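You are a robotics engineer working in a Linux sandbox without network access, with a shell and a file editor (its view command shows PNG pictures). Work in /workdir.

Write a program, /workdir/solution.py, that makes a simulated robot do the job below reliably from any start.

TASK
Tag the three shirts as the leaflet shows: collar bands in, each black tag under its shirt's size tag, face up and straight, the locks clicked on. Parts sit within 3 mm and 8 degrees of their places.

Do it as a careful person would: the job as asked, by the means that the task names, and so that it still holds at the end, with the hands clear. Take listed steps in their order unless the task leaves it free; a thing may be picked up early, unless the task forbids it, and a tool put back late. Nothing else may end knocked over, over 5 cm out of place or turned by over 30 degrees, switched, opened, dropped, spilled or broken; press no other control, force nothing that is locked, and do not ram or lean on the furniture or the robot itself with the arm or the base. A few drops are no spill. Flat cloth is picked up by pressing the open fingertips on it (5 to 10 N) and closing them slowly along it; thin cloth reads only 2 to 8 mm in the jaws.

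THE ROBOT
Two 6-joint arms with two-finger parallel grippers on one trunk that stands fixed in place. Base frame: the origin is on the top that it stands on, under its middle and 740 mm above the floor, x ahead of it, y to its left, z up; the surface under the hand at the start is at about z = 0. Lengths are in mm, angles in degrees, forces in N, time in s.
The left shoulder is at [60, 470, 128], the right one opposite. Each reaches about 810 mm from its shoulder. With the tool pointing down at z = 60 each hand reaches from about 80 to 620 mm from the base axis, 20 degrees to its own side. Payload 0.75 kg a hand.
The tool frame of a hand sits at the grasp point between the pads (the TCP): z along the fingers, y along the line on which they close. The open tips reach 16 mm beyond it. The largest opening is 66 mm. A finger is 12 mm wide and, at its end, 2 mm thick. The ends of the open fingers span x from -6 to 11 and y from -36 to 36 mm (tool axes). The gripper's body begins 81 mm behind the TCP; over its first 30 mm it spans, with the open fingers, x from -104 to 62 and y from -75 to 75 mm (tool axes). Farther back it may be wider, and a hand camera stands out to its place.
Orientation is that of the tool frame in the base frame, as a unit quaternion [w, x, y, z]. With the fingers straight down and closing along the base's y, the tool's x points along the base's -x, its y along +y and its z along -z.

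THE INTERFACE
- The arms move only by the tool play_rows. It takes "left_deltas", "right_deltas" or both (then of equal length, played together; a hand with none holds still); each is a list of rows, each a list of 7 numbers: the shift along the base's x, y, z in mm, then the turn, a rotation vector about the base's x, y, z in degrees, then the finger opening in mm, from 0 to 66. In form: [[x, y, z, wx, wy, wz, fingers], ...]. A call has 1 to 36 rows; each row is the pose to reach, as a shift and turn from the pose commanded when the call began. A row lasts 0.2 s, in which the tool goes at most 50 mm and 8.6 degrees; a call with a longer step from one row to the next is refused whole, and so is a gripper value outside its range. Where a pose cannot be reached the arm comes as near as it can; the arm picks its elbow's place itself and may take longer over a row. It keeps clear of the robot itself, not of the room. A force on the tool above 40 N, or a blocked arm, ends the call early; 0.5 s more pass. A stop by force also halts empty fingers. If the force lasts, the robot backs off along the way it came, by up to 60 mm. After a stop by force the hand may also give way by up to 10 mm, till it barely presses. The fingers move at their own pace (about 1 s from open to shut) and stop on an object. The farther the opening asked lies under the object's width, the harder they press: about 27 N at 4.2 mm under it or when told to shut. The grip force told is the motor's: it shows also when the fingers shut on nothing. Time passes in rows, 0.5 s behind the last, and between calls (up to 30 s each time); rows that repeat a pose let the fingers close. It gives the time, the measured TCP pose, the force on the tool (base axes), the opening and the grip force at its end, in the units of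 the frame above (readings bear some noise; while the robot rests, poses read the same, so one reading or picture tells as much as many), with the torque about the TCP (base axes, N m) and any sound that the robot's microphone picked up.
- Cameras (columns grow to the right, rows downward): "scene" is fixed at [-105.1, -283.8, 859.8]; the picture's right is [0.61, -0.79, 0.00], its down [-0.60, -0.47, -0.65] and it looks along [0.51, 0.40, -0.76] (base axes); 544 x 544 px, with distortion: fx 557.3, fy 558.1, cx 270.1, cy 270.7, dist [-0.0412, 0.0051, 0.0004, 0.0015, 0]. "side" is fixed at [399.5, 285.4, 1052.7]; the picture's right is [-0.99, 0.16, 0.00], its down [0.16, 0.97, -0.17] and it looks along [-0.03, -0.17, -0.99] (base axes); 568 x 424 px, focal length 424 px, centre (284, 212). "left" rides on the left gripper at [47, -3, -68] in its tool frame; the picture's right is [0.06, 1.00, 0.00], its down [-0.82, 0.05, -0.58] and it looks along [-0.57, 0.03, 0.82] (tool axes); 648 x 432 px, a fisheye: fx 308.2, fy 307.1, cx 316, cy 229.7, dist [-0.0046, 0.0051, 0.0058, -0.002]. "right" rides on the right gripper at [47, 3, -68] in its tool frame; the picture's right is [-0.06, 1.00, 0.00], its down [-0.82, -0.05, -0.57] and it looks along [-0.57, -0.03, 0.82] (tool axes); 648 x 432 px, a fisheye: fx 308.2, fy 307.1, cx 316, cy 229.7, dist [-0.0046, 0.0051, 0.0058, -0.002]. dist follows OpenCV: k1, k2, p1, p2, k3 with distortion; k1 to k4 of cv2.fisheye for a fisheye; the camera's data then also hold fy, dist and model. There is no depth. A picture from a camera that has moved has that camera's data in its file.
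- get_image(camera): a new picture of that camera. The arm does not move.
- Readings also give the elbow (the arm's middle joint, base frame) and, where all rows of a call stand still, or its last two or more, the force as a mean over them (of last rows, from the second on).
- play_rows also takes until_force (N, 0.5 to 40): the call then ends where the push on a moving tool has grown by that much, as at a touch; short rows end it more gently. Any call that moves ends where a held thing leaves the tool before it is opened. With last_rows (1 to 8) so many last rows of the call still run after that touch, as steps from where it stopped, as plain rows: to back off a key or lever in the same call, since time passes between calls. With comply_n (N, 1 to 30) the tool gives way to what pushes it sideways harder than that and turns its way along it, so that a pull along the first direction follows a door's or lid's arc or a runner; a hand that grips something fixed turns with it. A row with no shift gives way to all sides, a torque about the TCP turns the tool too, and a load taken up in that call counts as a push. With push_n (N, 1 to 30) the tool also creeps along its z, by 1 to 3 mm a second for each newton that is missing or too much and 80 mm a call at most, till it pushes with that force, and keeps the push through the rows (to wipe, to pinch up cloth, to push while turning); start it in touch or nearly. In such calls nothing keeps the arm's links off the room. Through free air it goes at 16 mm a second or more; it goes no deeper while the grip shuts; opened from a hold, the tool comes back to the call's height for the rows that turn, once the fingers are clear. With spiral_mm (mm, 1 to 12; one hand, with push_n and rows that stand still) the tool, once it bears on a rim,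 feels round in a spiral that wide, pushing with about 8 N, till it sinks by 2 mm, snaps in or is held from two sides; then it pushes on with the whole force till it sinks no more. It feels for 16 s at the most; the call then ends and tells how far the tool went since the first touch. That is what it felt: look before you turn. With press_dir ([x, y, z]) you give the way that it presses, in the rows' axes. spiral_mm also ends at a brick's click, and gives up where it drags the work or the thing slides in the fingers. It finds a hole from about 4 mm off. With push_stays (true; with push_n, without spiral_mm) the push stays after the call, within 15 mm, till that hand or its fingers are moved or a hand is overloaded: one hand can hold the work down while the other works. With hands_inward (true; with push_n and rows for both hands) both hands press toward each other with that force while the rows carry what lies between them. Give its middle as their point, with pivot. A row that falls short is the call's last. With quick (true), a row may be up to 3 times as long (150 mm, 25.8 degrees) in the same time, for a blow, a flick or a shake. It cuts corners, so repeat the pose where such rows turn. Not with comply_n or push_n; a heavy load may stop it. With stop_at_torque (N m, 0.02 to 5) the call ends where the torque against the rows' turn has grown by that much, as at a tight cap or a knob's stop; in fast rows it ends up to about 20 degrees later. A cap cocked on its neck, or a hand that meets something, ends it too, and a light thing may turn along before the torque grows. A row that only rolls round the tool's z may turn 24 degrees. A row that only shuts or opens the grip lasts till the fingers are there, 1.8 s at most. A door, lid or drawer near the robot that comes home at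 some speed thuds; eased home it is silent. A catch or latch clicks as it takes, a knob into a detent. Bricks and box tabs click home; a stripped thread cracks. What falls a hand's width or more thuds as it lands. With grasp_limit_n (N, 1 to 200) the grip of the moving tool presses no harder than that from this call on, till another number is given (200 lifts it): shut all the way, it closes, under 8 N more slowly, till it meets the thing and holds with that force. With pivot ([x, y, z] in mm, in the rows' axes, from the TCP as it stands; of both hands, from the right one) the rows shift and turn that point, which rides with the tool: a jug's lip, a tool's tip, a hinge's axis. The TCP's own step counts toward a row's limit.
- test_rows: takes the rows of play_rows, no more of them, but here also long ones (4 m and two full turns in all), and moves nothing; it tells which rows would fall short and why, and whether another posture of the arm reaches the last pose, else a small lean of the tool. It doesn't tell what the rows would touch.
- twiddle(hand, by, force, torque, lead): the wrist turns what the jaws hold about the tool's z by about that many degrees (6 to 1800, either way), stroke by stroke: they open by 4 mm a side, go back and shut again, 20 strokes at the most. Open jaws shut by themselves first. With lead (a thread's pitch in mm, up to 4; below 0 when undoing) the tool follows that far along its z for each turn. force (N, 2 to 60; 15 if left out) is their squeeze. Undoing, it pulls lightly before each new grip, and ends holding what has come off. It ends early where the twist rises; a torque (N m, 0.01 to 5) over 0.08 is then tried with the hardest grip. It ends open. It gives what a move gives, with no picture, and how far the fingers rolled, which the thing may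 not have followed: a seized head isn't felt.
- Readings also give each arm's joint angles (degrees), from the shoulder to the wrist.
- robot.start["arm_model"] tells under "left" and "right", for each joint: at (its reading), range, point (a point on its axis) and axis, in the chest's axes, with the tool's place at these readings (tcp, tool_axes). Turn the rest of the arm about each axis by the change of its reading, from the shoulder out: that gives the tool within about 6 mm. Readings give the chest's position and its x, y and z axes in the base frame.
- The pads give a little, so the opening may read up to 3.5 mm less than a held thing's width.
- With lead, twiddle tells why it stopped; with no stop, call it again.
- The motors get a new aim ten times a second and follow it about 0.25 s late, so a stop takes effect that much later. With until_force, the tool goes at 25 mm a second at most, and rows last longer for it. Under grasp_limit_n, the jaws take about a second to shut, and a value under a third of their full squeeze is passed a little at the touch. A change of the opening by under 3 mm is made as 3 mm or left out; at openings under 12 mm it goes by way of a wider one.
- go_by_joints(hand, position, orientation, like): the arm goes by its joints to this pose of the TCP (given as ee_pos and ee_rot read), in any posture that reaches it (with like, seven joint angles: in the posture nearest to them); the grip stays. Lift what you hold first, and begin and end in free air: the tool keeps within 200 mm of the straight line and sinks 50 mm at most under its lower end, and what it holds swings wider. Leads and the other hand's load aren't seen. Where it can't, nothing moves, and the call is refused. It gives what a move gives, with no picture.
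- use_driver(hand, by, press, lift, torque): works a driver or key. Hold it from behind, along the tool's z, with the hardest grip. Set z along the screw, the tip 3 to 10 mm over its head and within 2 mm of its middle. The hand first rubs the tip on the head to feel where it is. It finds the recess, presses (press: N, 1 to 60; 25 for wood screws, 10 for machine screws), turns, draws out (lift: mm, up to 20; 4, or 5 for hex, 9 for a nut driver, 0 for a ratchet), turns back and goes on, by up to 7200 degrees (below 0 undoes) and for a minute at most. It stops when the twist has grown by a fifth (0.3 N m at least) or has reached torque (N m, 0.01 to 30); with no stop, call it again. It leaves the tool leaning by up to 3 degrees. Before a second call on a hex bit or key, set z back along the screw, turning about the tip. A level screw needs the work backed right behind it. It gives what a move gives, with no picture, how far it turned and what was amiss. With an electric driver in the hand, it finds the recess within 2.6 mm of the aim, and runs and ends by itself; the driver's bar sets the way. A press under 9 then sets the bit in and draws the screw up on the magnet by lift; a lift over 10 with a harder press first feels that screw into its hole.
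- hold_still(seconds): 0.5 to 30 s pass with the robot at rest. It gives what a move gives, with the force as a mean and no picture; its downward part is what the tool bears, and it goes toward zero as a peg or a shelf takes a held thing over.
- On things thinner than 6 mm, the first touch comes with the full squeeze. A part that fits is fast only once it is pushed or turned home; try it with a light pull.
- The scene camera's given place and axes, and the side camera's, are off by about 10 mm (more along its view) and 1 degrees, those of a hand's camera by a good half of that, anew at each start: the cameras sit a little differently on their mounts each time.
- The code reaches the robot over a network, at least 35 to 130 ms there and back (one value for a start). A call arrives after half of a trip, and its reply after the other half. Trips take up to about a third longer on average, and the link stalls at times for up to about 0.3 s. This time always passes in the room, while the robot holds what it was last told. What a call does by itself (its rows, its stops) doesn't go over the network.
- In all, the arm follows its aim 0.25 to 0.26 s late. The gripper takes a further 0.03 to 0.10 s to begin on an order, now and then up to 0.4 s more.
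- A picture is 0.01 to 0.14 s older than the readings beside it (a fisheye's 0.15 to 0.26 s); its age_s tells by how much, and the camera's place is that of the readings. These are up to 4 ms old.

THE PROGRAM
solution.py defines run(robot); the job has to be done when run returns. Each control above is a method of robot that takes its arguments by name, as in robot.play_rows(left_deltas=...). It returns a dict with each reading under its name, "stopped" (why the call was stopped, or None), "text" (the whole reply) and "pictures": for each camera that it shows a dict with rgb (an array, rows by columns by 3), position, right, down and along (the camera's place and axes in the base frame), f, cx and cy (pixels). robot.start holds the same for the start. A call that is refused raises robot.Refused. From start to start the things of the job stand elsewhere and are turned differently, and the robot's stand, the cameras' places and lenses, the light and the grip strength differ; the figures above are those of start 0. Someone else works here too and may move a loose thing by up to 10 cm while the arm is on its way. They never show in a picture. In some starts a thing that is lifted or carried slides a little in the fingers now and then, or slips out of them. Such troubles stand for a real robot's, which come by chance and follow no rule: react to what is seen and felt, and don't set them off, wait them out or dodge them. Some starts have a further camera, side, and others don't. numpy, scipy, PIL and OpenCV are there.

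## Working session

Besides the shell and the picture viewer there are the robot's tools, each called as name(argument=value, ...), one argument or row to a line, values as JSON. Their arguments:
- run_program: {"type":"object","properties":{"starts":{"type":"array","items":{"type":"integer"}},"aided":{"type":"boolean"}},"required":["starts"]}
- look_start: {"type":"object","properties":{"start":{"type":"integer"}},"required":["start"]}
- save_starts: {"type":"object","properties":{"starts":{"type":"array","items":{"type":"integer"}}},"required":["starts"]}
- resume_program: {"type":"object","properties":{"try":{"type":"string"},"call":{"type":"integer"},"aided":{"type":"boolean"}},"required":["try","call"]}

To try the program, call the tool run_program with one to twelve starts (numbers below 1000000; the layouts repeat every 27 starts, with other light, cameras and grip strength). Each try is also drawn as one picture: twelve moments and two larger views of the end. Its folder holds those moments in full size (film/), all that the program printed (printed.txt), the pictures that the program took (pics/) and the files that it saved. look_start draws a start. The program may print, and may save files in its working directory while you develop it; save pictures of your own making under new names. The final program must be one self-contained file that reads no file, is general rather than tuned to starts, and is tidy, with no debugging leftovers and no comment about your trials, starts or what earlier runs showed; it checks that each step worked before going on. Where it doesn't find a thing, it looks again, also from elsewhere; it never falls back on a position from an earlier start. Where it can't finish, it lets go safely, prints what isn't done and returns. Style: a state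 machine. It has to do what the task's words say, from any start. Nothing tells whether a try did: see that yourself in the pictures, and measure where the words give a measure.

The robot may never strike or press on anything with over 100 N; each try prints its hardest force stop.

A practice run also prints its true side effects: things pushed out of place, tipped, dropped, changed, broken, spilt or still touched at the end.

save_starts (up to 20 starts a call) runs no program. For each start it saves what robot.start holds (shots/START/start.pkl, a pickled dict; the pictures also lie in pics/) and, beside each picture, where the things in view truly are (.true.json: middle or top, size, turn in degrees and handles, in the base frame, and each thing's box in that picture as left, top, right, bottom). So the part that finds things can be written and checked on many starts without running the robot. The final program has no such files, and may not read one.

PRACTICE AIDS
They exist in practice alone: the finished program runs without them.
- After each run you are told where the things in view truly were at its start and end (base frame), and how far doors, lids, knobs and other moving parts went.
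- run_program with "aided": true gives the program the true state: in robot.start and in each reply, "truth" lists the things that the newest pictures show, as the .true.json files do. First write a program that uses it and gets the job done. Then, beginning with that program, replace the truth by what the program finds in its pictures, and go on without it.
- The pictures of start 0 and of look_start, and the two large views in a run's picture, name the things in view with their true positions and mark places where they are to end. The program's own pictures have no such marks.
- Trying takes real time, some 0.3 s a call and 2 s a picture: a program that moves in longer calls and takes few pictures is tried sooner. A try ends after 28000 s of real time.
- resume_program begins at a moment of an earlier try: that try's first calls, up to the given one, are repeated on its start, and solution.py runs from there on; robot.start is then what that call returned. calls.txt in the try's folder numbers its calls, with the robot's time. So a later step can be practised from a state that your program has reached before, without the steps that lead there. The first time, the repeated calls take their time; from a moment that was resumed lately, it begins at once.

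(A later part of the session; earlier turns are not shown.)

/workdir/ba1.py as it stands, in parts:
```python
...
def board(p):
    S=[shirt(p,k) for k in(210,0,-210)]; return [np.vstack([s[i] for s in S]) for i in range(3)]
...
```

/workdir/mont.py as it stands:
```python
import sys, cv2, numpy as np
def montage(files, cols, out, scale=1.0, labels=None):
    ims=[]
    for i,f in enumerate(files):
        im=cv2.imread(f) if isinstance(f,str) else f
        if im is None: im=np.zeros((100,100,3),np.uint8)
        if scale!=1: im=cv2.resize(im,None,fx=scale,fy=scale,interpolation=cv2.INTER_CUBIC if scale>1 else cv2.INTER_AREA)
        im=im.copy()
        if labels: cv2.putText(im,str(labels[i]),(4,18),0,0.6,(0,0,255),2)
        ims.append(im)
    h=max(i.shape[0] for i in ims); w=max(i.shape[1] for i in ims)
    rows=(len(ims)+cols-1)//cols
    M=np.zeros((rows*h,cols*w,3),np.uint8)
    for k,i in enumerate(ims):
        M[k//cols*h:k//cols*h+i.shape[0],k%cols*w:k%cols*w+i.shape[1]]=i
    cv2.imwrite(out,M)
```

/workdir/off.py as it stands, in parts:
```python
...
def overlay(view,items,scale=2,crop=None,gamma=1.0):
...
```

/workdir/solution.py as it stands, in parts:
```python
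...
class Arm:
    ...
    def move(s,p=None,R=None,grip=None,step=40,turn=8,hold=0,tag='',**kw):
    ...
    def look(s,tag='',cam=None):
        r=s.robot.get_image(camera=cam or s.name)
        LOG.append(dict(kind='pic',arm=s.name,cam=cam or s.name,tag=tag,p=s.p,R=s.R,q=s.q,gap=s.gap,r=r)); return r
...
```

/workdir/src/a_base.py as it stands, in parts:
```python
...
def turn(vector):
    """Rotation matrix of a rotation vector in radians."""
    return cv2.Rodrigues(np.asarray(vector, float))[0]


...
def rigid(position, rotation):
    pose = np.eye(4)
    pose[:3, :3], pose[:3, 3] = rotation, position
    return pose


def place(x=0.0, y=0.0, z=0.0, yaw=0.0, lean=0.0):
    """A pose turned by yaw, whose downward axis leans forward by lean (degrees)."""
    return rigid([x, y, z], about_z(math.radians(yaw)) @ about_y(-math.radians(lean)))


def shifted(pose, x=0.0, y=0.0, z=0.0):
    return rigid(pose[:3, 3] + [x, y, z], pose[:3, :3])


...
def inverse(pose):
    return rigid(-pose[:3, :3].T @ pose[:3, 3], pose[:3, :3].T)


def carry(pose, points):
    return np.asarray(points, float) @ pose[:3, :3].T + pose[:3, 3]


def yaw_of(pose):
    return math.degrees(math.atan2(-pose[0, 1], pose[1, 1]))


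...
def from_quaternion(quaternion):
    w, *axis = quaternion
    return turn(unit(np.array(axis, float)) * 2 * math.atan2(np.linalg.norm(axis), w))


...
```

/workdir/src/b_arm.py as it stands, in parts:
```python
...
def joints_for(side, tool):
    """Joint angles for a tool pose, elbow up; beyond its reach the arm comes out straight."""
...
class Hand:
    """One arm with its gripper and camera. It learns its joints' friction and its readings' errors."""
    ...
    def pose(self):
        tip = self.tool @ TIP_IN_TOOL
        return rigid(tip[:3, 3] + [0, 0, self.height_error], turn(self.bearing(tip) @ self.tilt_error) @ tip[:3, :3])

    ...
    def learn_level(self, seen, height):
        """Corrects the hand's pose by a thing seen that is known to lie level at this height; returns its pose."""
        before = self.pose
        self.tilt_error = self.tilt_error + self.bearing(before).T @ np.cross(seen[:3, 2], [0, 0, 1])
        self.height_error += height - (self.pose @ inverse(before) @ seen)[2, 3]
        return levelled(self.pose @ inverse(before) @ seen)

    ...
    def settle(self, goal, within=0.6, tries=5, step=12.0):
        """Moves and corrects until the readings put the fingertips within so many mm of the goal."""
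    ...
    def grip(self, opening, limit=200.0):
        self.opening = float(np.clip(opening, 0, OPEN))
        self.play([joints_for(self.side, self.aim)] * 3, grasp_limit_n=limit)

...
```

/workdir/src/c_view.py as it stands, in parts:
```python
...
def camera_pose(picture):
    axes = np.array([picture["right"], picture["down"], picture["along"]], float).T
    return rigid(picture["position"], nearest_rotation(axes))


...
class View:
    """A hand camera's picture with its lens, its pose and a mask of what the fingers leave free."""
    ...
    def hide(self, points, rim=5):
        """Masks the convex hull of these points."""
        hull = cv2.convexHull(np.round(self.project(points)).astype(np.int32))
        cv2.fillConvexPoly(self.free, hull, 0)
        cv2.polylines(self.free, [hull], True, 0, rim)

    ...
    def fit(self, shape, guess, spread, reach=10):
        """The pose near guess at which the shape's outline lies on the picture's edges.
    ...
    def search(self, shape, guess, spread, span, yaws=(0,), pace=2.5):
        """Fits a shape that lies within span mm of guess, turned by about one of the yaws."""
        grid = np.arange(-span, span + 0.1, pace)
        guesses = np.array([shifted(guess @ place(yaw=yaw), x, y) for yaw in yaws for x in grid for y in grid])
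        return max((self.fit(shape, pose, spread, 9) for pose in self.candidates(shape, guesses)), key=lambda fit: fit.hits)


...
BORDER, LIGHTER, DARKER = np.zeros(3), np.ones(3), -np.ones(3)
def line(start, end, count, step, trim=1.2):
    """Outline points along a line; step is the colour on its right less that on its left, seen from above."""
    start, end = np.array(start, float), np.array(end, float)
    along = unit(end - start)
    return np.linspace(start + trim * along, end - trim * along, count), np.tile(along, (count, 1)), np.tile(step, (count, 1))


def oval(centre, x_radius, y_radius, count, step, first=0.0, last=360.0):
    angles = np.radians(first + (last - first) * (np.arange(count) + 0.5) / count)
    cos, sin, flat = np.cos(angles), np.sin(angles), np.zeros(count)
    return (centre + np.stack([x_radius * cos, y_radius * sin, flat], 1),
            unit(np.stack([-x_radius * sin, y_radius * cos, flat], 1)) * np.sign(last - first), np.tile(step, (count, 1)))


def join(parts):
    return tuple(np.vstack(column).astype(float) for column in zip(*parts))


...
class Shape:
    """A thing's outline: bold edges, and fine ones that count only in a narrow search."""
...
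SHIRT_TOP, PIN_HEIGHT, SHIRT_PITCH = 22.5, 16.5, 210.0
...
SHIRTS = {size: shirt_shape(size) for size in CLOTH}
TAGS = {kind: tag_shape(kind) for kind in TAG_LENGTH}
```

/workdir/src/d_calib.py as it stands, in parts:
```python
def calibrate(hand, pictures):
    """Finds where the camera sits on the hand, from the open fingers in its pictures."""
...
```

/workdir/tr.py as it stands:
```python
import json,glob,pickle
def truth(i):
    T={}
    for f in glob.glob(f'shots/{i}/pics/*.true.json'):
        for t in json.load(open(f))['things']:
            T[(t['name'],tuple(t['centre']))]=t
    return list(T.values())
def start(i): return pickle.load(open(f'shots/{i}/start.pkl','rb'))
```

View /workdir/v/a.png

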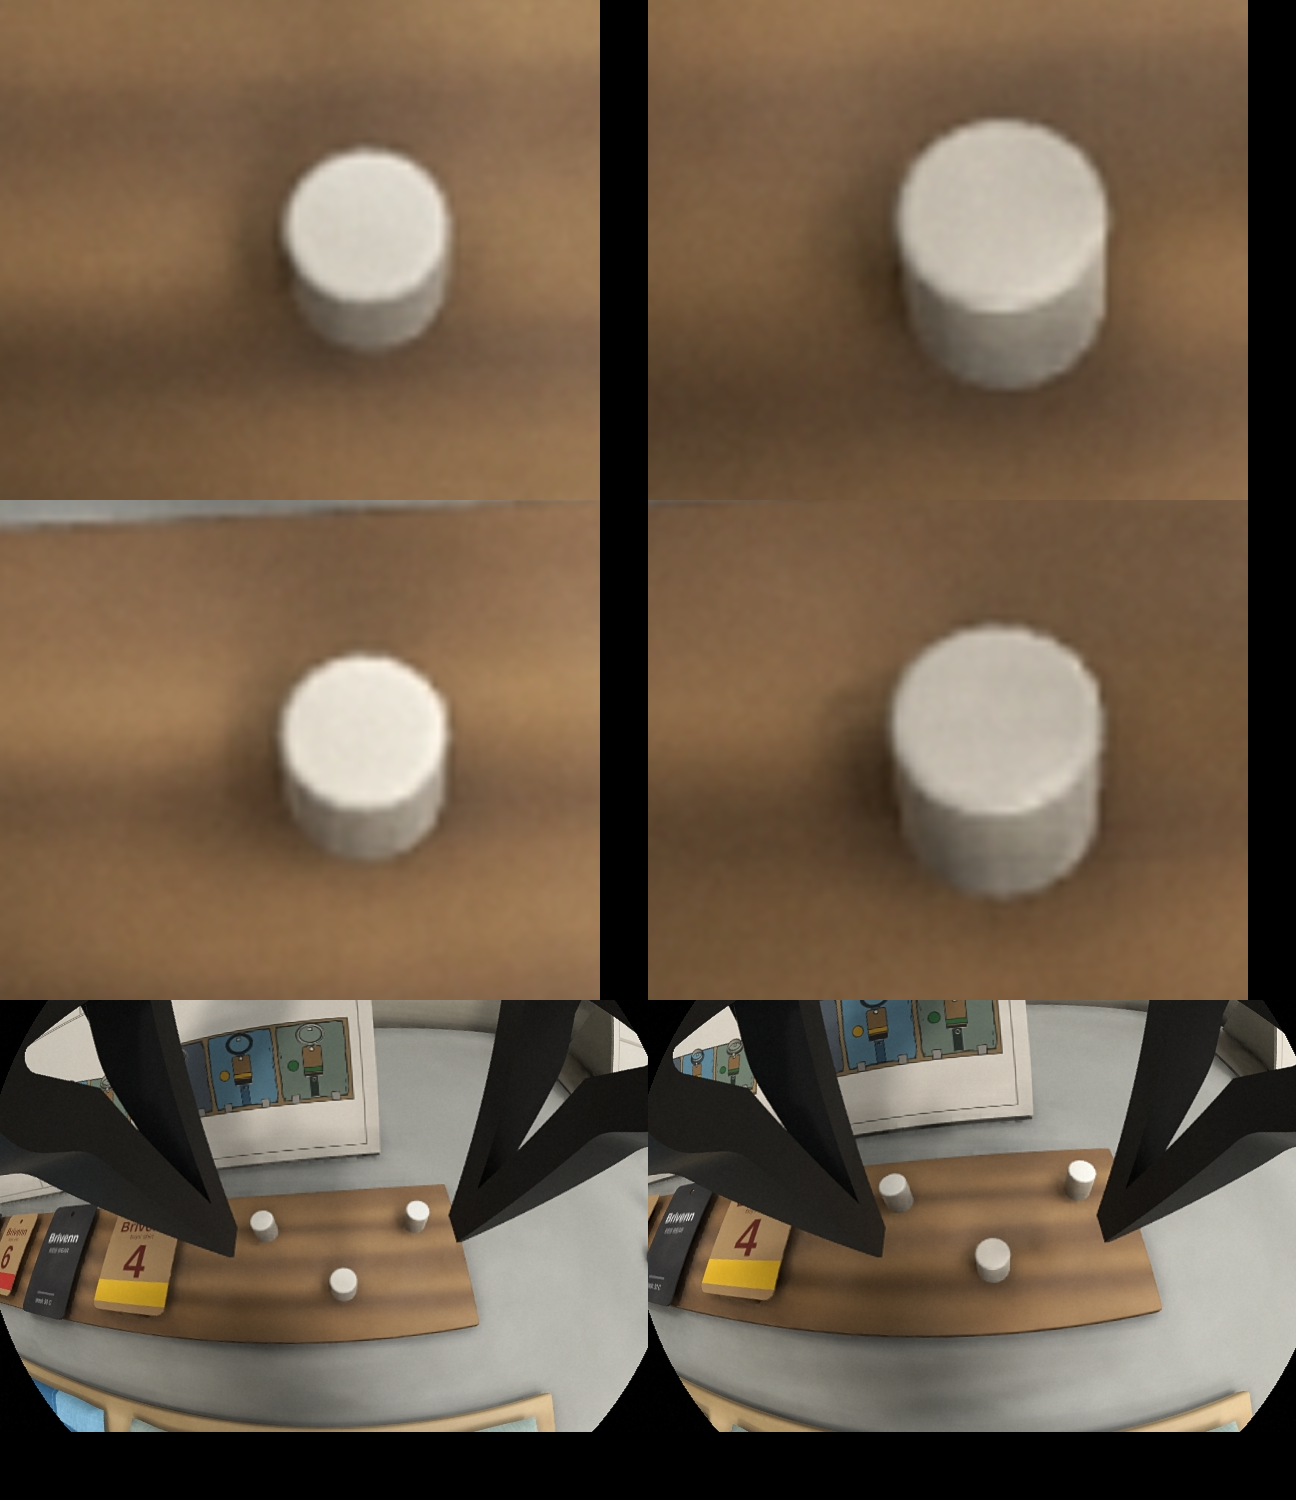

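```bash
cd /workdir && cat >> src/c_view.py <<'E'


BAND_HEIGHT, BAND_RADII, BAND_WALL = 20.0, (26.0, 33.5), 1.0
LOCK_HEIGHT, LOCK_RADIUS = 14.0, 6.5

BAND = Shape([oval((0, 0, 0), *BAND_RADII, 48, DARKER), oval((0, 0, 0), *np.subtract(BAND_RADII, BAND_WALL), 48, DARKER, 360, 0)])


class LockShape:
    """A cylinder's silhouette; origin in the middle of its top."""

    def outline(self, camera, reach):
        x, y = camera[:2, 3]
        facing = math.degrees(math.atan2(y, x))
        half = math.degrees(math.acos(min(0.95, LOCK_RADIUS / (math.hypot(x, y) + 1e-6))))
        top, foot = np.zeros(3), np.array([0, 0, -LOCK_HEIGHT])
        left, right = (LOCK_RADIUS * np.array([math.cos(a), math.sin(a), 0]) for a in np.radians([facing - half, facing + half]))
        return join([oval(top, LOCK_RADIUS, LOCK_RADIUS, 20, BORDER, facing + half, facing + 360 - half),
                     oval(top, LOCK_RADIUS, LOCK_RADIUS, 10, DARKER, facing - half, facing + half),
                     line(left, left + foot, 4, BORDER, 2), line(right + foot, right, 4, BORDER, 2),
                     oval(foot, LOCK_RADIUS, LOCK_RADIUS, 10, BORDER, facing - half, facing + half)])


LOCK = LockShape()
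E
cat > devlog.py <<'E'


# ================================================================ development only
import pickle, traceback, time as _time
np.set_printoptions(precision=2, suppress=True, linewidth=170)
DEV = dict(calls=[], views=[], fits=[], notes=[])
def show(p): return np.r_[p[:3,3],yaw_of(p),np.degrees(p[0,2]),np.degrees(p[1,2])]
def _strip(r):
    r = dict(r)
    if r.get('pictures'):
        r['pictures'] = {k: {a: b for a, b in v.items() if a != 'rgb'} for k, v in r['pictures'].items()}
    return r
class Spy:
    def __init__(s, robot): s._r = robot; s.start = robot.start; s.Refused = robot.Refused; DEV['start'] = _strip(robot.start)
    def __getattr__(s, name):
        f = getattr(s._r, name)
        def g(**kw):
            r = f(**kw); DEV['calls'].append((name, kw, _strip(r)))
            if name == 'get_image':
                for p in r['pictures'].values(): p['call'] = len(DEV['calls'])
                DEV['truth'] = r.get('truth')
            return r
        return g
_vi = View.__init__
def _vinit(s, picture, pose, hand=None, gap=OPEN):
    _vi(s, picture, pose, hand, gap); s.id = len(DEV['views'])
    DEV['views'].append(dict(pic={a: b for a, b in picture.items() if a != 'rgb'}, pose=pose, hand=hand, gap=gap, hidden=[]))
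View.__init__ = _vinit
_vh = View.hide
def _vhide(s, points, rim=5):
    _vh(s, points, rim)
    if hasattr(s, 'id'): DEV['views'][s.id]['hidden'].append((np.array(points), rim))
View.hide = _vhide
def _name(shape):
    for k, v in globals().items():
        if v is shape: return k
        if isinstance(v, dict) and k.isupper() and k != 'DEV':
            for a, b in v.items():
                if b is shape: return f'{k}[{a!r}]'
_depth = [0]
def _wrapfit(fn):
    def g(s, shape, guess, *a, **k):
        _depth[0] += 1
        try: f = fn(s, shape, guess, *a, **k)
        finally: _depth[0] -= 1
        if not _depth[0] and f is not None and hasattr(s, 'id'):
            DEV['fits'].append(dict(view=s.id, shape=_name(shape), guess=guess, args=a, kw=k, fn=fn.__name__, pose=f.pose, hit=f.hit, in_sight=f.in_sight, hits=f.hits, share=f.share, doubt=f.doubt, tilt_doubt=f.tilt_doubt))
        return f
    return g
View.fit = _wrapfit(View.fit); View.search = _wrapfit(View.search)
def things(robot, name):
    return sorted([t for t in robot.start['truth'] if name in t['name']], key=lambda t: -t['centre'][1])
def now(name): return [(t['name'], t['centre'], t['yaw'], t['tilt']) for t in DEV.get('truth') or [] if name in t['name']]
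_run = run
def run(robot):
    try: _run(Spy(robot))
    except Exception: print(traceback.format_exc()[-1500:])
    finally: pickle.dump(DEV, open('log.pkl', 'wb'))
E
cat > mk.sh <<'E'
#!/bin/bash
# mk.sh [script]  -> development build
cd /workdir; cat src/*.py $1 devlog.py > solution.py; python3 -m py_compile solution.py
E
chmod +x mk.sh
cat >> off.py <<'E'
import os,json
class Run:
    def __init__(s,name):
        if not os.path.isdir(name): name=sorted(glob.glob(f'/workdir/runs/{name}'))[-1]
        s.dir=name; s.D=pickle.load(open(name+'/log.pkl','rb')); s.pics={}
        fs=sorted([f for f in glob.glob(name+'/pics/*.png') if not os.path.basename(f).startswith('000_')],key=lambda f:int(os.path.basename(f).split('_')[0]))
        calls=[i+1 for i,c in enumerate(s.D['calls']) if c[0]=='get_image']
        s.pics=dict(zip(calls[::-1],fs[::-1])) if len(fs)>=len(calls) else dict(zip(calls,fs))
        s.fits=s.D['fits']
    def view(s,i,hidden=True):
        v=s.D['views'][i]; pic=dict(v['pic'])
        pic['rgb']=cv2.cvtColor(cv2.imread(s.pics[pic['call']]),cv2.COLOR_BGR2RGB)
        V=View(pic,v['pose'],v['hand'],v['gap']); V.call=pic['call']; V.gap=v['gap']
        if hidden:
            for pts,rim in v['hidden']: V.hide(pts,rim)
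        return V
    def draw(s,i,scale=1,crop=None,gamma=1.0):
        class F: pass
        items=[]
        for f in s.fits:
            if f['view']==i and f['shape']:
                o=F(); o.__dict__.update(f); items.append((eval(f['shape']),o))
        return overlay(s.view(i),items,scale,crop,gamma)
    def sheet(s,ids,out='v/a.png',cols=2,scale=1,shrink=1.0):
        ids=[i for i in ids if s.D['views'][i]['pic'].get('call') in s.pics]
        montage([s.draw(i,scale) for i in ids],cols,out,shrink,[f"v{i} c{s.D['views'][i]['pic']['call']}" for i in ids])
E
cat > e4.py <<'E'


def run(robot):
    L=Hand(robot,'left')
    B=things(robot,'shirt board')[0]; board=place(*B['centre'][:2],SHIRT_TOP,B['yaw']+90)
    pics=[]
    for p in (place(330,430,200,0,10),place(330,400,150,-20,30),place(350,350,150,20,20)):
        L.move(p); pics.append(robot.get_image(camera='left')['pictures']['left'])
    f=calibrate(L,pics); L.mount=inverse(f.pose)@L.mount; print('cal',show(f.pose),f.hits)
    g=board@place(38,212,0)
    t=things(robot,'black hang')[0]; tag=place(*t['centre'][:2],14.5,t['yaw']+90)@place(37)
    for z in (60,25):
        goal=tag@place(-40,0,z,0,12); ok=L.settle(goal,1,3,35); print(ok,show(inverse(goal)@L.pose))
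        v=L.look(); f=v.search(TAGS['black'],tag,(3,3,3,8,8,8),12,(-4,0,4)); print('tag',show(f.pose),f.hits,f.share,f.doubt,f.tilt_doubt)
        tag=L.learn_level(f.pose,14.5)
    goal=tag@place(-40,0,6,0,12); ok=L.settle(goal,0.6,4); print(ok,show(inverse(goal)@L.pose))
    v=L.look(); f=v.fit(TAGS['black'],tag,(1,1,2,3,3,3)); print('tag',show(f.pose),f.hits,f.share,f.doubt,f.tilt_doubt)
    tag=L.learn_level(f.pose,14.5)
    goal=tag@place(-40,0,-5,0,12); ok=L.settle(goal,0.6,4); print(ok,show(inverse(goal)@L.pose))
    L.look()
    L.grip(0,4); print('gap',L.gap,L.reply['left_grip_force'],L.reply['text'][-200:])
    v=L.look(); f=v.fit(TAGS['black'],tag,(3,3,3,3,3,3)); print('held',show(inverse(L.pose)@f.pose),f.hits,f.share,f.doubt,f.tilt_doubt)
    held=inverse(L.pose)@f.pose
    L.move(shifted(L.pose,z=50),15); print('gap',L.gap)
    v=L.look(); f=v.fit(TAGS['black'],L.pose@held,(3,3,3,3,3,3)); print('held',show(inverse(L.pose)@f.pose),f.hits,f.share,f.doubt,f.tilt_doubt)
    held=inverse(L.pose)@f.pose
    for x,z in((-40,40),(-25,24),(0,21)):
        goal=g@place(x,0,z)@inverse(held); ok=L.settle(goal,0.6,4,25); print(ok,show(inverse(goal)@L.pose))
        v=L.look(); f=v.fit(TAGS['black'],L.pose@held,(3,3,3,3,3,3)); held=inverse(L.pose)@f.pose; print('held',show(held),f.hits,f.share,f.doubt,f.tilt_doubt)
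        v.hide(carry(f.pose,[(8,27.5,0),(8,-27.5,0),(-82,27.5,0),(-82,-27.5,0)]))
        s=v.search(SHIRTS[6],g,(3,3,3,8,8,8),12 if z>30 else 3); print('shirt',show(s.pose),s.hits,s.share,s.doubt,s.tilt_doubt)
        rel=inverse(s.pose)@f.pose; print('rel',show(rel))
        g=L.learn_level(s.pose,SHIRT_TOP)
    for z in (19,16,13,10,7):
        goal=g@place(0,0,z)@inverse(held); ok=L.settle(goal,0.4,4); print(ok,show(inverse(goal)@L.pose))
        v=L.look(); f=v.fit(TAGS['black'],L.pose@held,(3,3,3,3,3,3)); print('held',show(inverse(L.pose)@f.pose),f.hits,f.share,now('black')[:1])
    L.grip(66); L.look(); L.move(shifted(L.pose,z=50),15); L.look(); print(now('black'))
E
./mk.sh e4.py
```

```text
(no output)
```

run_program(
  starts=[0],
  aided=true,
)

```text
start 0: the program ran to its end; ended at 48 s after 64 calls; force stops 0; side effects: none; picture: runs/008_start0/film.png
truly, at the start (base frame, mm): shirt board middle [294.0, 43.0, 20.0], turned -92.0 degrees; collar band middle [208.0, 466.0, 10.0], turned -82.0 degrees; black hang tag middle [505.0, 344.0, 14.0], turned -91.0 degrees; size six tag middle [502.0, 98.0, 14.0], turned -91.0 degrees; collar band middle [288.0, 494.0, 10.0], turned -81.0 degrees; black hang tag middle [502.0, 180.0, 14.0], turned -91.0 degrees; size four tag middle [501.0, -66.0, 14.0], turned -91.0 degrees; collar band middle [481.0, 470.0, 10.0], turned -94.0 degrees; black hang tag middle [498.0, 16.0, 14.0], turned -91.0 degrees; size eight tag middle [503.0, 262.0, 14.0], turned -91.0 degrees; tag lock middle [516.0, -146.0, 12.0], turned 89.0 degrees; tag lock middle [479.0, -187.0, 12.0], turned 89.0 degrees; tag lock middle [514.0, -230.0, 12.0], turned 89.0 degrees; tag rack middle [502.0, 64.0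, 7.0], turned -91.0 degrees; thumb nut middle [310.0, -425.0, 7.0], turned 90.0 degrees; eyelet middle [370.0, -425.0, 8.0], turned 90.0 degrees
truly, at the end (base frame, mm): shirt board middle [294.0, 43.0, 20.0], turned -92.0 degrees; collar band middle [208.0, 466.0, 10.0], turned -82.0 degrees; black hang tag middle [303.0, 255.0, 25.0], turned -93.0 degrees; size six tag middle [502.0, 98.0, 14.0], turned -91.0 degrees; collar band middle [288.0, 494.0, 10.0], turned -81.0 degrees; black hang tag middle [502.0, 180.0, 14.0], turned -91.0 degrees; size four tag middle [501.0, -66.0, 14.0], turned -91.0 degrees; collar band middle [481.0, 470.0, 10.0], turned -94.0 degrees; black hang tag middle [498.0, 16.0, 14.0], turned -91.0 degrees; size eight tag middle [503.0, 262.0, 14.0], turned -91.0 degrees; tag lock middle [516.0, -146.0, 12.0], turned 89.0 degrees; tag lock middle [479.0, -187.0, 12.0], turned 89.0 degrees; tag lock middle [514.0, -230.0, 12.0], turned 89.0 degrees; tag rack middle [502.0, 64.0, 7.0], turned -91.0 degrees; thumb nut middle [310.0, -425.0, 7.0], turned 90.0 degrees; eyelet middle [370.0, -425.0, 8.0], turned 90.0 degrees
7230415072
False [-0.1   0.26  0.69 -0.04 -0.15  0.14]
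tag [539.68 341.32  11.79  -2.34   0.21  -0.28] 81 0.9878048780487805 0.12467490981941154 0.46911550532589846
True [-0.11  0.33 -0.66  0.04  0.45 -0.06]
gap 54.8 2.9 
right_elbow: [133.0, -381.0, 411.0]
left joints allow a turn about the tool's z of: [190.0, -150.0]
chest position: [-0.2, -0.1, 128.1]
chest axes: [[1.0, 0.0, 0.0], [0.0, 1.0, 0.0], [0.0, 0.0, 1.0]]
held [41.87  0.04  0.36  0.01 11.47  0.22] 66 0.9428571428571428 0.12205388480461939 0.4209998297712994
gap 54.8
held [42.02  0.09  0.74  0.12 10.99  0.55] 66 0.9428571428571428 0.11710354259553868 0.4098945316534258
True [-0.16  0.24 -0.04 -0.15  0.23 -0.14]
held [42.04  0.06  0.82  0.09 10.92  0.48] 67 0.9571428571428572 0.12685288399113753 0.46017837443133425
shirt [336.17 248.03  25.49  -3.78   0.16   0.02] 46 0.8679245283018868 0.3884310688193022 0.3763262527165532
rel [-37.36   4.55  36.77   1.64   0.01  -0.26]
False [-0.77  0.13 -0.69 -0.02  0.13 -0.28]
held [42.04  0.06  0.81  0.09 10.92  0.4 ] 68 0.9714285714285714 0.1244272487313507 0.43615534983138904
shirt [335.86 248.41  19.93  -3.82  -0.08   0.12] 56 0.9032258064516129 0.2185171962811375 0.1883041493222483
rel [-25.16  -0.3   25.68   0.09   0.22  -0.48]
False [-1.4  -1.59 -0.09  0.28  0.21  0.09]
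held [42.02  0.05  0.81  0.08 10.95  0.4 ] 68 0.9714285714285714 0.12429716776046149 0.4598324195727768
shirt [336.05 249.03  22.85  -3.67   0.08  -0.01] 81 0.9 0.1435309072816219 0.1369252584538888
rel [-1.55 -1.97 20.13  0.1   0.17  0.15]
False [-0.36  0.17 -0.09 -0.26 -0.05 -0.3 ]
held [42.02  0.07  0.81  0.1  10.96  0.45] 68 0.9714285714285714 [('black hang tag', [302.0, 255.0, 41.0], -93.0, 0)]
True [-0.28 -0.17 -0.11  0.01 -0.3   0.13]
held [42.04  0.04  0.81  0.07 10.95  0.28] 64 0.9142857142857143 [('black hang tag', [302.0, 255.0, 38.0], -93.0, 0)]
False [-0.04  0.72  0.36 -0.13  0.05 -0.07]
held [42.23 -0.02  1.42 -0.01 10.18  0.43] 62 0.8732394366197183 [('black hang tag', [302.0, 256.0, 35.0], -93.0, 1)]
True [-0.05 -0.21 -0.35  0.22 -0.18 -0.12]
held [42.21 -0.03  1.37 -0.03 10.24  0.34] 61 0.8591549295774648 [('black hang tag', [302.0, 255.0, 32.0], -92.0, 1)]
False [ 1.31 -0.83  1.73 -0.31 -0.19  0.4 ]
held [42.22 -0.07  1.39 -0.07 10.24  0.26] 64 0.9014084507042254 [('black hang tag', [303.0, 255.0, 31.0], -93.0, 1)]
[('black hang tag', [303.0, 255.0, 25.0], -93.0, 0), ('black hang tag', [502.0, 180.0, 14.0], -91.0, 0), ('black hang tag', [498.0, 16.0, 14.0], -91.0, 0)]
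```

```bash
cd /workdir && cat runs/008_start0/printed.txt | head -20; cat > t.py <<'E'
from off import *
R=Run('008*')
print(len(R.D['views']))
R.sheet([3,4,5,7,8,9,10,12,14,16],cols=2)
E
python3 t.py
```

```text
cal [-4.78  1.85  6.63  0.2  -0.03  0.36] 95
False [ 1.33 -0.6  -2.22  0.11 -0.06  0.34]
tag [541.54 341.74  16.17  -2.16  -0.79  -0.03] 74 0.9736842105263158 0.24873637730414544 0.8244646768701716
False [-0.03  0.17  0.34 -0.03 -0.08 -0.06]
tag [540.75 341.29  15.61  -2.26  -0.05   0.13] 81 0.9878048780487805 0.15182812904505258 0.6132027230415072
False [-0.1   0.26  0.69 -0.04 -0.15  0.14]
tag [539.68 341.32  11.79  -2.34   0.21  -0.28] 81 0.9878048780487805 0.12467490981941154 0.46911550532589846
True [-0.11  0.33 -0.66  0.04  0.45 -0.06]
gap 54.8 2.9 
right_elbow: [133.0, -381.0, 411.0]
left joints allow a turn about the tool's z of: [190.0, -150.0]
chest position: [-0.2, -0.1, 128.1]
chest axes: [[1.0, 0.0, 0.0], [0.0, 1.0, 0.0], [0.0, 0.0, 1.0]]
held [41.87  0.04  0.36  0.01 11.47  0.22] 66 0.9428571428571428 0.12205388480461939 0.4209998297712994
gap 54.8
held [42.02  0.09  0.74  0.12 10.99  0.55] 66 0.9428571428571428 0.11710354259553868 0.4098945316534258
True [-0.16  0.24 -0.04 -0.15  0.23 -0.14]
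held [42.04  0.06  0.82  0.09 10.92  0.48] 67 0.9571428571428572 0.12685288399113753 0.46017837443133425
shirt [336.17 248.03  25.49  -3.78   0.16   0.02] 46 0.8679245283018868 0.3884310688193022 0.3763262527165532
rel [-37.36   4.55  36.77   1.64   0.01  -0.26]
17
```

View /workdir/v/a.png

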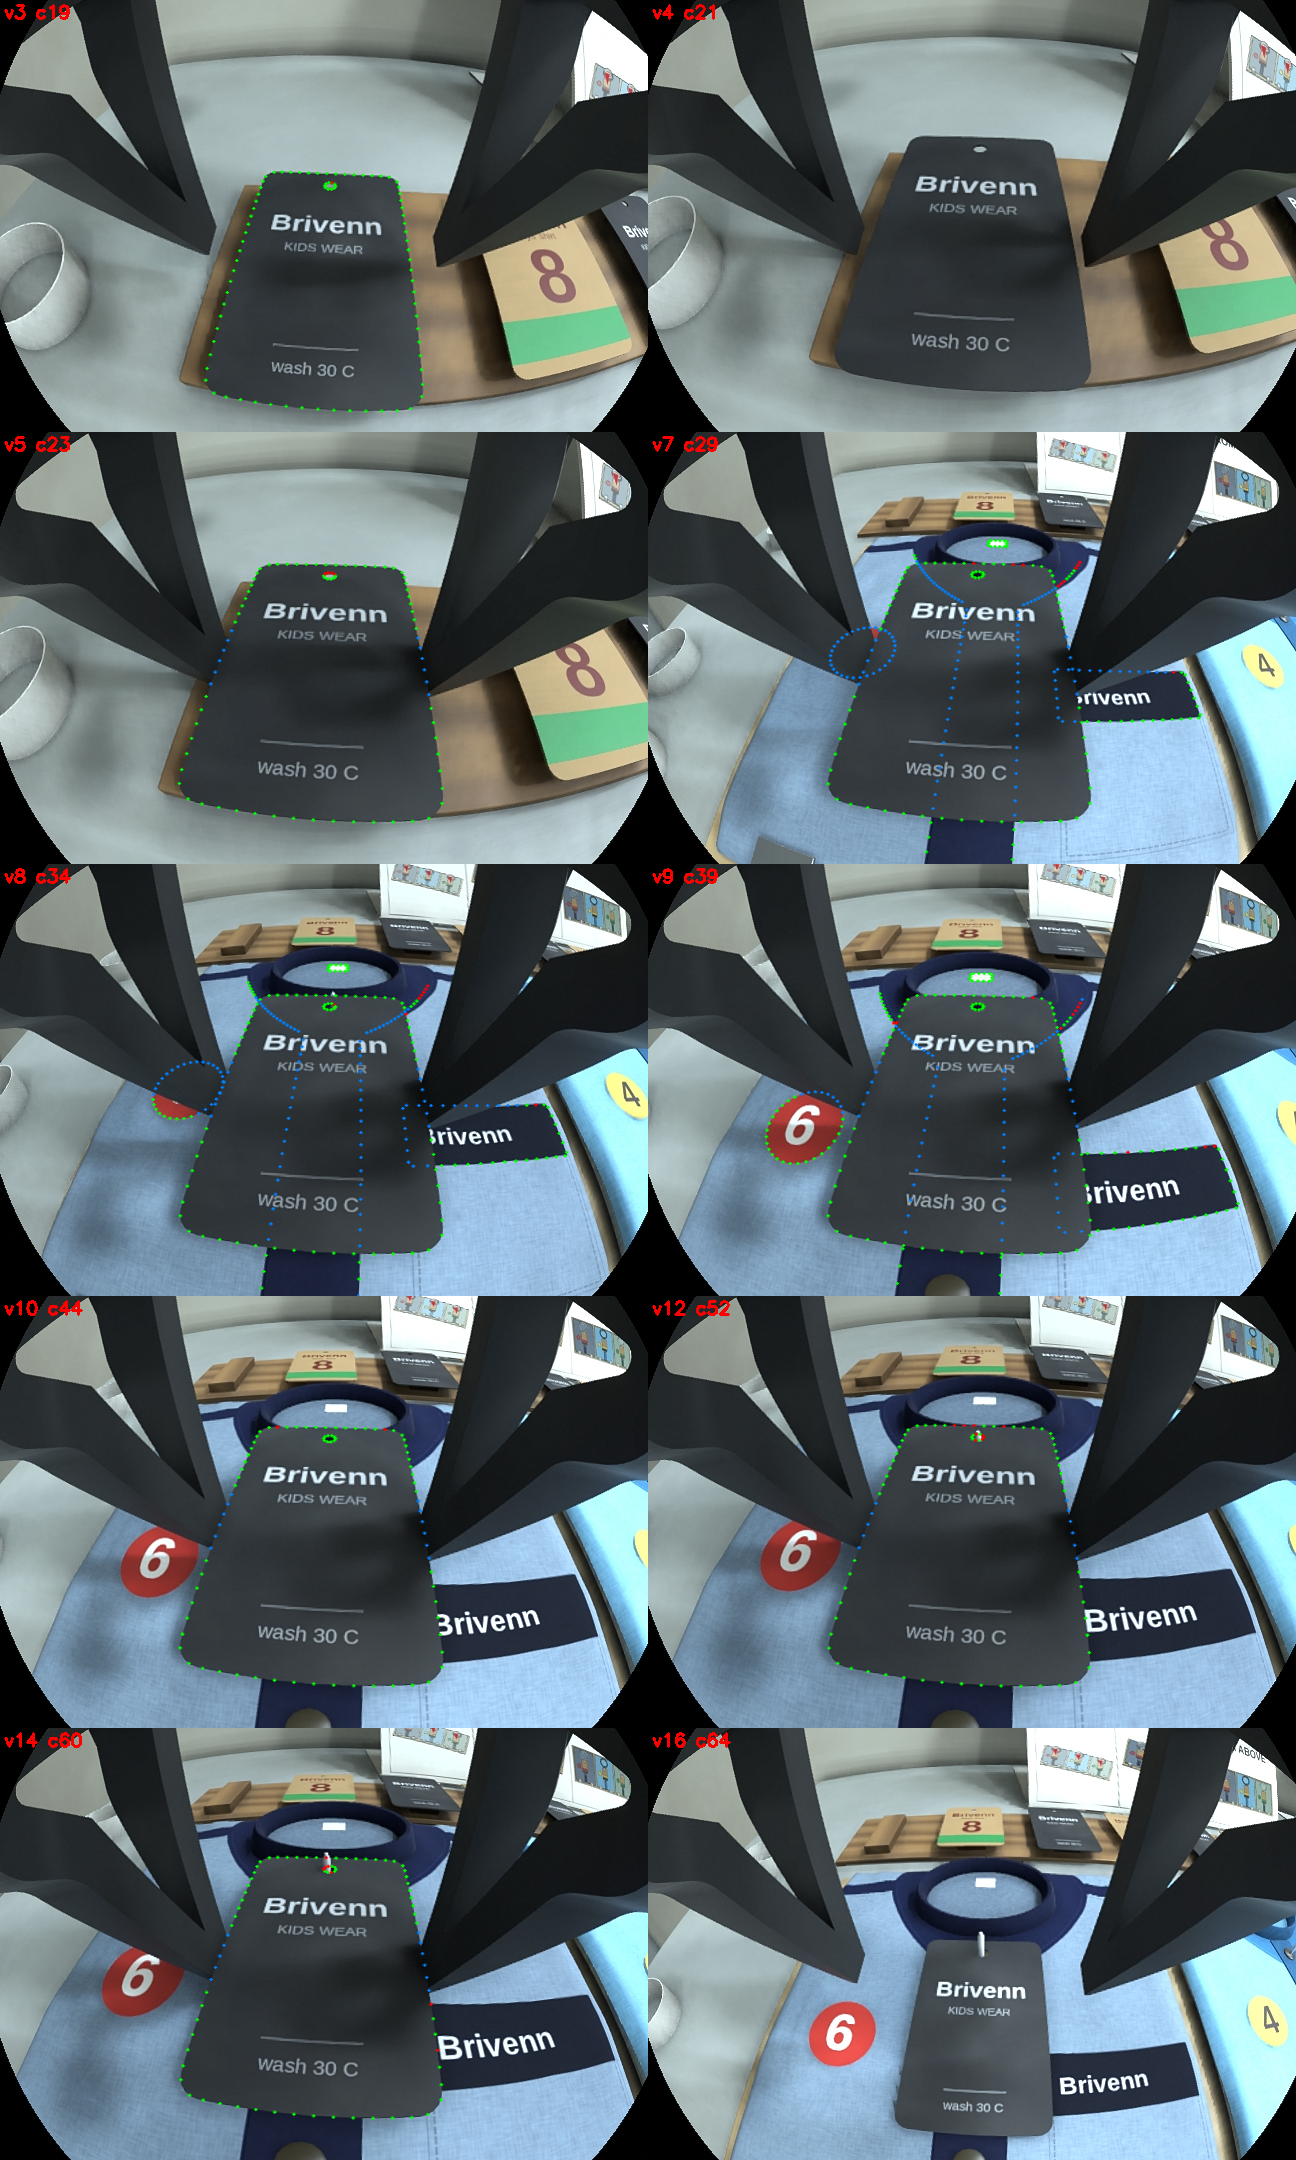

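```bash
cd /workdir && cat >> off.py <<'E'
def joint_log(R,side):
    S=R.D['start']; tool=rigid(S[side+'_ee_pos'],from_quaternion(S[side+'_ee_rot'])); aim=tool.copy(); out=[]
    for i,(n,kw,r) in enumerate(R.D['calls']):
        if n=='play_rows' and side+'_deltas' in kw:
            rows=np.array(kw[side+'_deltas']); 
            aims=[rigid(aim[:3,3]+d[:3],turn(np.radians(d[3:6]))@aim[:3,:3]) for d in rows]
            tool=rigid(r[side+'_ee_pos'],from_quaternion(r[side+'_ee_rot']))
            aim=tool.copy() if r['stopped'] else aims[-1]
            out.append(dict(call=i+1,cmd=np.degrees([joints_for(side,a) for a in aims]),q=np.degrees(joints_for(side,tool)),tool=tool,r=r,kw=kw))
        elif n=='get_image' and kw['camera']==side:
            out.append(dict(call=i+1,cam=camera_pose(r['pictures'][side]),tool=tool,r=r))
    return out
E
cat > t.py <<'E'
from off import *
R=Run('008*')
J=joint_log(R,'left'); pq=None; m0=None
for e in J:
    if 'cam' in e:
        m=inverse(e['tool'])@e['cam']
        if m0 is None: m0=m
        print(e['call'],'pic moved',(e['cam']@inverse(m0))[:3,3]-e['tool'][:3,3],e['r']['pictures']['left'].get('age_s'))
    else:
        if pq is not None: print(e['call'],len(e['cmd']),'dcmd',e['cmd'][-1]-pc,'dq',e['q']-pq,'c-q',e['cmd'][-1]-e['q'])
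        pq=e['q']; pc=e['cmd'][-1]
E
python3 t.py
```

```text
2 pic moved [-0.  0.  0.] 0.166
3 4 dcmd [ -2.26 -10.32  23.23  -6.83 -31.81  20.45] dq [ -1.57 -10.52  23.2   -7.86 -31.14  21.62] c-q [-0.99  0.    1.03  1.61 -2.01 -1.89]
4 pic moved [-0.13 -0.45 -0.17] 0.17
5 6 dcmd [-22.31  20.09 -17.46  25.16  16.84 -72.22] dq [-23.52  18.66 -15.71  27.1   15.   -73.89] c-q [ 0.22  1.43 -0.71 -0.33 -0.17 -0.22]
6 pic moved [ 0.56 -0.97  0.01] 0.174
7 5 dcmd [ 17.25  31.47 -26.17 -15.88  -5.58  42.96] dq [ 17.47  31.29 -25.05 -16.62  -6.11  43.32] c-q [ 0.    1.62 -1.82  0.41  0.36 -0.58]
8 1 dcmd [-1.02  0.19 -1.11  1.02  0.53 -0.9 ] dq [-0.82  0.57 -1.62  0.97  0.72 -0.88] c-q [-0.2   1.24 -1.31  0.46  0.16 -0.6 ]
9 1 dcmd [ 0.4  -2.38  1.41 -0.6  -0.79  0.62] dq [ 0.35 -0.02  0.37 -0.84 -0.58  0.71] c-q [-0.15 -1.12 -0.27  0.71 -0.05 -0.69]
10 pic moved [ 0.2  -0.75  0.08] 0.164
11 2 dcmd [-0.46  4.07  4.21  1.01 -6.52 -0.  ] dq [-0.17  1.7   4.26  0.85 -6.39  0.17] c-q [-0.43  1.25 -0.32  0.87 -0.17 -0.86]
12 1 dcmd [-0.16  0.   -1.1  -0.   -0.12  0.  ] dq [-0.32  0.13 -0.27  0.12 -0.08  0.08] c-q [-0.27  1.12 -1.15  0.76 -0.21 -0.94]
13 1 dcmd [ 0.44 -2.36  1.04 -0.15  0.   -0.06] dq [ 0.13 -0.2   0.29  0.02 -0.09 -0.23] c-q [ 0.03 -1.04 -0.39  0.59 -0.12 -0.77]
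14 pic moved [-0.08 -0.51  0.28] 0.162
15 2 dcmd [ 0.05  3.98  1.29 -0.08 -3.12 -0.  ] dq [ 0.11  1.55  1.54 -0.12 -3.17  0.09] c-q [-0.03  1.39 -0.64  0.62 -0.07 -0.87]
16 1 dcmd [-0.37  0.15 -1.    0.    0.36 -0.  ] dq [-0.1   0.26 -0.23 -0.01  0.09 -0.22] c-q [-0.29  1.27 -1.42  0.63  0.19 -0.65]
17 1 dcmd [ 0.31 -2.55 -0.   -0.    0.05  0.  ] dq [ 0.07 -0.48 -0.11  0.   -0.26  0.07] c-q [-0.05 -0.8  -1.31  0.62  0.51 -0.73]
18 1 dcmd [-0.    2.43  0.75  0.    0.31 -0.  ] dq [ 0.05  0.15  0.3  -0.11  0.12  0.22] c-q [-0.1   1.48 -0.86  0.73  0.7  -0.95]
19 pic moved [ 0.03 -0.48 -0.02] 0.176
20 2 dcmd [-0.4   1.55  0.6   0.76 -1.92 -0.47] dq [-0.14  1.84  0.2   0.43 -1.11 -0.5 ] c-q [-0.37  1.19 -0.46  1.06 -0.12 -0.92]
21 pic moved [ 0.18 -0.72  0.26] 0.191
22 3 dcmd [-0. -0.  0.  0.  0. -0.] dq [-0.16  0.05  0.26  0.62 -0.4  -0.46] c-q [-0.21  1.15 -0.72  0.44  0.28 -0.46]
23 pic moved [ 0.07 -0.61  0.17] 0.171
24 4 dcmd [ 0.   -6.82 -3.93 -0.46  8.59  0.65] dq [-0.03 -4.45 -3.57 -0.38  8.54  0.7 ] c-q [-0.18 -1.22 -1.07  0.37  0.33 -0.5 ]
25 pic moved [ 0.23 -0.78  0.1 ] 0.165
26 11 dcmd [-35.75 -25.37  34.58   7.72  -3.89 -40.83] dq [-36.06 -26.86  33.67   8.31  -3.09 -41.44] c-q [ 0.14  0.27 -0.16 -0.22 -0.48  0.1 ]
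27 1 dcmd [ 0.83  3.77  0.34 -1.47 -1.62  0.91] dq [ 0.68  1.96  0.58 -1.29 -1.56  0.76] c-q [ 0.28  2.08 -0.4  -0.4  -0.54  0.25]
28 1 dcmd [-0.32 -2.28 -0.8   0.44  0.93  0.  ] dq [-0.1  -0.36 -0.37  0.09  1.    0.34] c-q [ 0.06  0.16 -0.83 -0.05 -0.61 -0.09]
29 pic moved [-0.18 -0.63  0.65] 0.19
30 1 dcmd [ 1.95  5.14 -0.59 -0.49 -3.53  3.28] dq [ 1.76  3.35 -0.51 -0.46 -3.33  3.15] c-q [ 0.26  1.95 -0.91 -0.08 -0.81  0.04]
31 1 dcmd [ 0.   -1.92 -0.08  0.47  0.   -0.36] dq [ 0.11  0.06 -0.07  0.44 -0.36 -0.21] c-q [ 0.15 -0.03 -0.93 -0.04 -0.45 -0.12]
32 1 dcmd [-0.22 -0.19 -0.   -0.27  0.18 -0.  ] dq [-0.13 -0.31 -0.08  0.06  0.11 -0.36] c-q [ 0.06  0.08 -0.85 -0.37 -0.38  0.24]
33 1 dcmd [ 0.    2.1   0.41 -0.17  0.23  0.15] dq [-0.15  0.31  0.01 -0.05  0.42  0.12] c-q [ 0.21  1.87 -0.46 -0.49 -0.56  0.27]
34 pic moved [ 0.03 -0.56  0.04] 0.181
35 2 dcmd [ 3.84  3.28 -3.18 -0.6  -2.12  4.05] dq [ 3.67  3.41 -2.63 -0.96 -1.94  4.21] c-q [ 0.39  1.73 -1.01 -0.12 -0.74  0.12]
36 1 dcmd [ 0.13 -1.92 -0.08  0.69  0.44 -0.54] dq [ 0.51 -0.18 -0.18  0.27 -0.08  0.23] c-q [ 0.01 -0.01 -0.91  0.29 -0.23 -0.66]
37 1 dcmd [-0.7   1.78  0.66  0.09  0.34 -0.38] dq [-0.35 -0.    0.1   0.27  0.14 -0.4 ] c-q [-0.35  1.78 -0.36  0.12 -0.03 -0.64]
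38 1 dcmd [-0.03  0.05  0.   -0.59  0.2  -0.  ] dq [-0.28  0.15 -0.07 -0.44  0.27 -0.33] c-q [-0.1   1.68 -0.28 -0.03 -0.1  -0.31]
39 pic moved [ 0.39 -0.86  0.4 ] 0.165
40 1 dcmd [ 0.7   0.11  0.13  0.46 -0.87  0.65] dq [ 0.37  0.24  0.04  0.28 -0.26  0.6 ] c-q [ 0.23  1.54 -0.19  0.15 -0.71 -0.26]
41 1 dcmd [ 0.   -1.92  0.16  0.   -0.1  -0.77] dq [ 0.27 -0.18  0.21  0.06 -0.37 -0.14] c-q [-0.04 -0.2  -0.24  0.09 -0.44 -0.89]
42 1 dcmd [-0.36  1.79 -0.6  -0.    0.88 -0.25] dq [-0.15 -0.01  0.08 -0.07  0.64 -0.52] c-q [-0.25  1.6  -0.93  0.16 -0.19 -0.62]
43 1 dcmd [-0.15  0.06 -0.13  0.   -0.61  0.9 ] dq [-0.36  0.13 -0.17  0.39 -0.16  0.07] c-q [-0.04  1.53 -0.88 -0.24 -0.65  0.21]
44 pic moved [ 0.13 -1.32  0.56] 0.186
45 1 dcmd [ 0.69  0.32  0.97 -0.02 -0.82  0.  ] dq [ 0.32  0.05  0.19  0.01 -0.85  0.11] c-q [ 0.33  1.79 -0.1  -0.27 -0.62  0.1 ]
46 1 dcmd [-0.48  0.27  0.1  -0.24  0.    0.  ] dq [-0.25  0.12  0.37  0.03 -0.36 -0.45] c-q [ 0.1   1.94 -0.37 -0.55 -0.26  0.55]
47 pic moved [ 0.25 -0.57 -0.  ] 0.17
48 1 dcmd [ 0.37  0.55 -0.82 -0.14 -0.6  -0.17] dq [ 0.39  0.79 -0.25 -0.86 -0.26  0.8 ] c-q [ 0.08  1.7  -0.94  0.17 -0.6  -0.41]
49 1 dcmd [-0.37 -2.05  0.78  1.14  0.   -1.45] dq [-0.35 -0.17  0.25  1.33 -0.42 -1.99] c-q [ 0.05 -0.18 -0.41 -0.03 -0.18  0.12]
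50 1 dcmd [ 0.22 -0.08  0.   -0.77  0.47  1.52] dq [ 0.08 -0.32 -0.11 -0.55  0.38  1.33] c-q [ 0.19  0.06 -0.3  -0.24 -0.08  0.31]
51 1 dcmd [ 0.    2.12 -0.03 -0.06  0.06 -0.  ] dq [ 0.09  0.15  0.09 -0.08  0.22  0.26] c-q [ 0.1   2.02 -0.42 -0.22 -0.23  0.05]
52 pic moved [ 0.1  -0.8   0.12] 0.161
53 1 dcmd [-0.12  0.49  0.22  0.37 -1.29 -0.34] dq [ 0.04  0.54  0.22 -0.03 -1.13  0.27] c-q [-0.06  1.97 -0.43  0.19 -0.39 -0.56]
54 1 dcmd [-0.11 -2.02 -0.    0.19  0.54 -0.68] dq [-0.29  0.01  0.03  0.56  0.27 -1.35] c-q [ 0.12 -0.06 -0.46 -0.18 -0.13  0.11]
55 pic moved [-0.08 -0.35  0.25] 0.168
56 1 dcmd [ 0.43  2.38  0.22 -0.63 -0.8   1.34] dq [ 0.44  0.03  0.1  -0.75 -0.64  1.59] c-q [ 0.1   2.29 -0.34 -0.05 -0.29 -0.14]
57 1 dcmd [-0.39  0.32  0.09  0.68  0.28 -1.27] dq [-0.03  0.01  0.01  0.03 -0.   -0.28] c-q [-0.26  2.6  -0.26  0.6  -0.01 -1.13]
58 1 dcmd [-0.24  0.31  0.08  0.5   0.1  -0.84] dq [-0.42 -0.    0.01  0.84  0.17 -1.45] c-q [-0.07  2.91 -0.2   0.26 -0.07 -0.52]
59 1 dcmd [ 0.54  0.31  0.07 -0.99 -0.35  1.6 ] dq [ 0.31  0.02 -0.02 -0.59 -0.15  1.28] c-q [ 0.16  3.2  -0.11 -0.14 -0.28 -0.19]
60 pic moved [ 0.32 -0.62  0.17] 0.186
61 3 dcmd [-0.  0. -0. -0.  0.  0.] dq [ 0.1  -0.07 -0.01 -0.05  0.05  0.26] c-q [ 0.06  3.27 -0.1  -0.09 -0.33 -0.45]
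62 pic moved [ 0.23 -0.62  0.09] 0.192
63 4 dcmd [-0.   -8.31 -5.15 -1.88 10.57  2.96] dq [ 0.01 -4.78 -4.46 -1.87 10.52  2.65] c-q [ 0.05 -0.27 -0.79 -0.11 -0.28 -0.14]
64 pic moved [ 0.24 -0.84  0.51] 0.162
```

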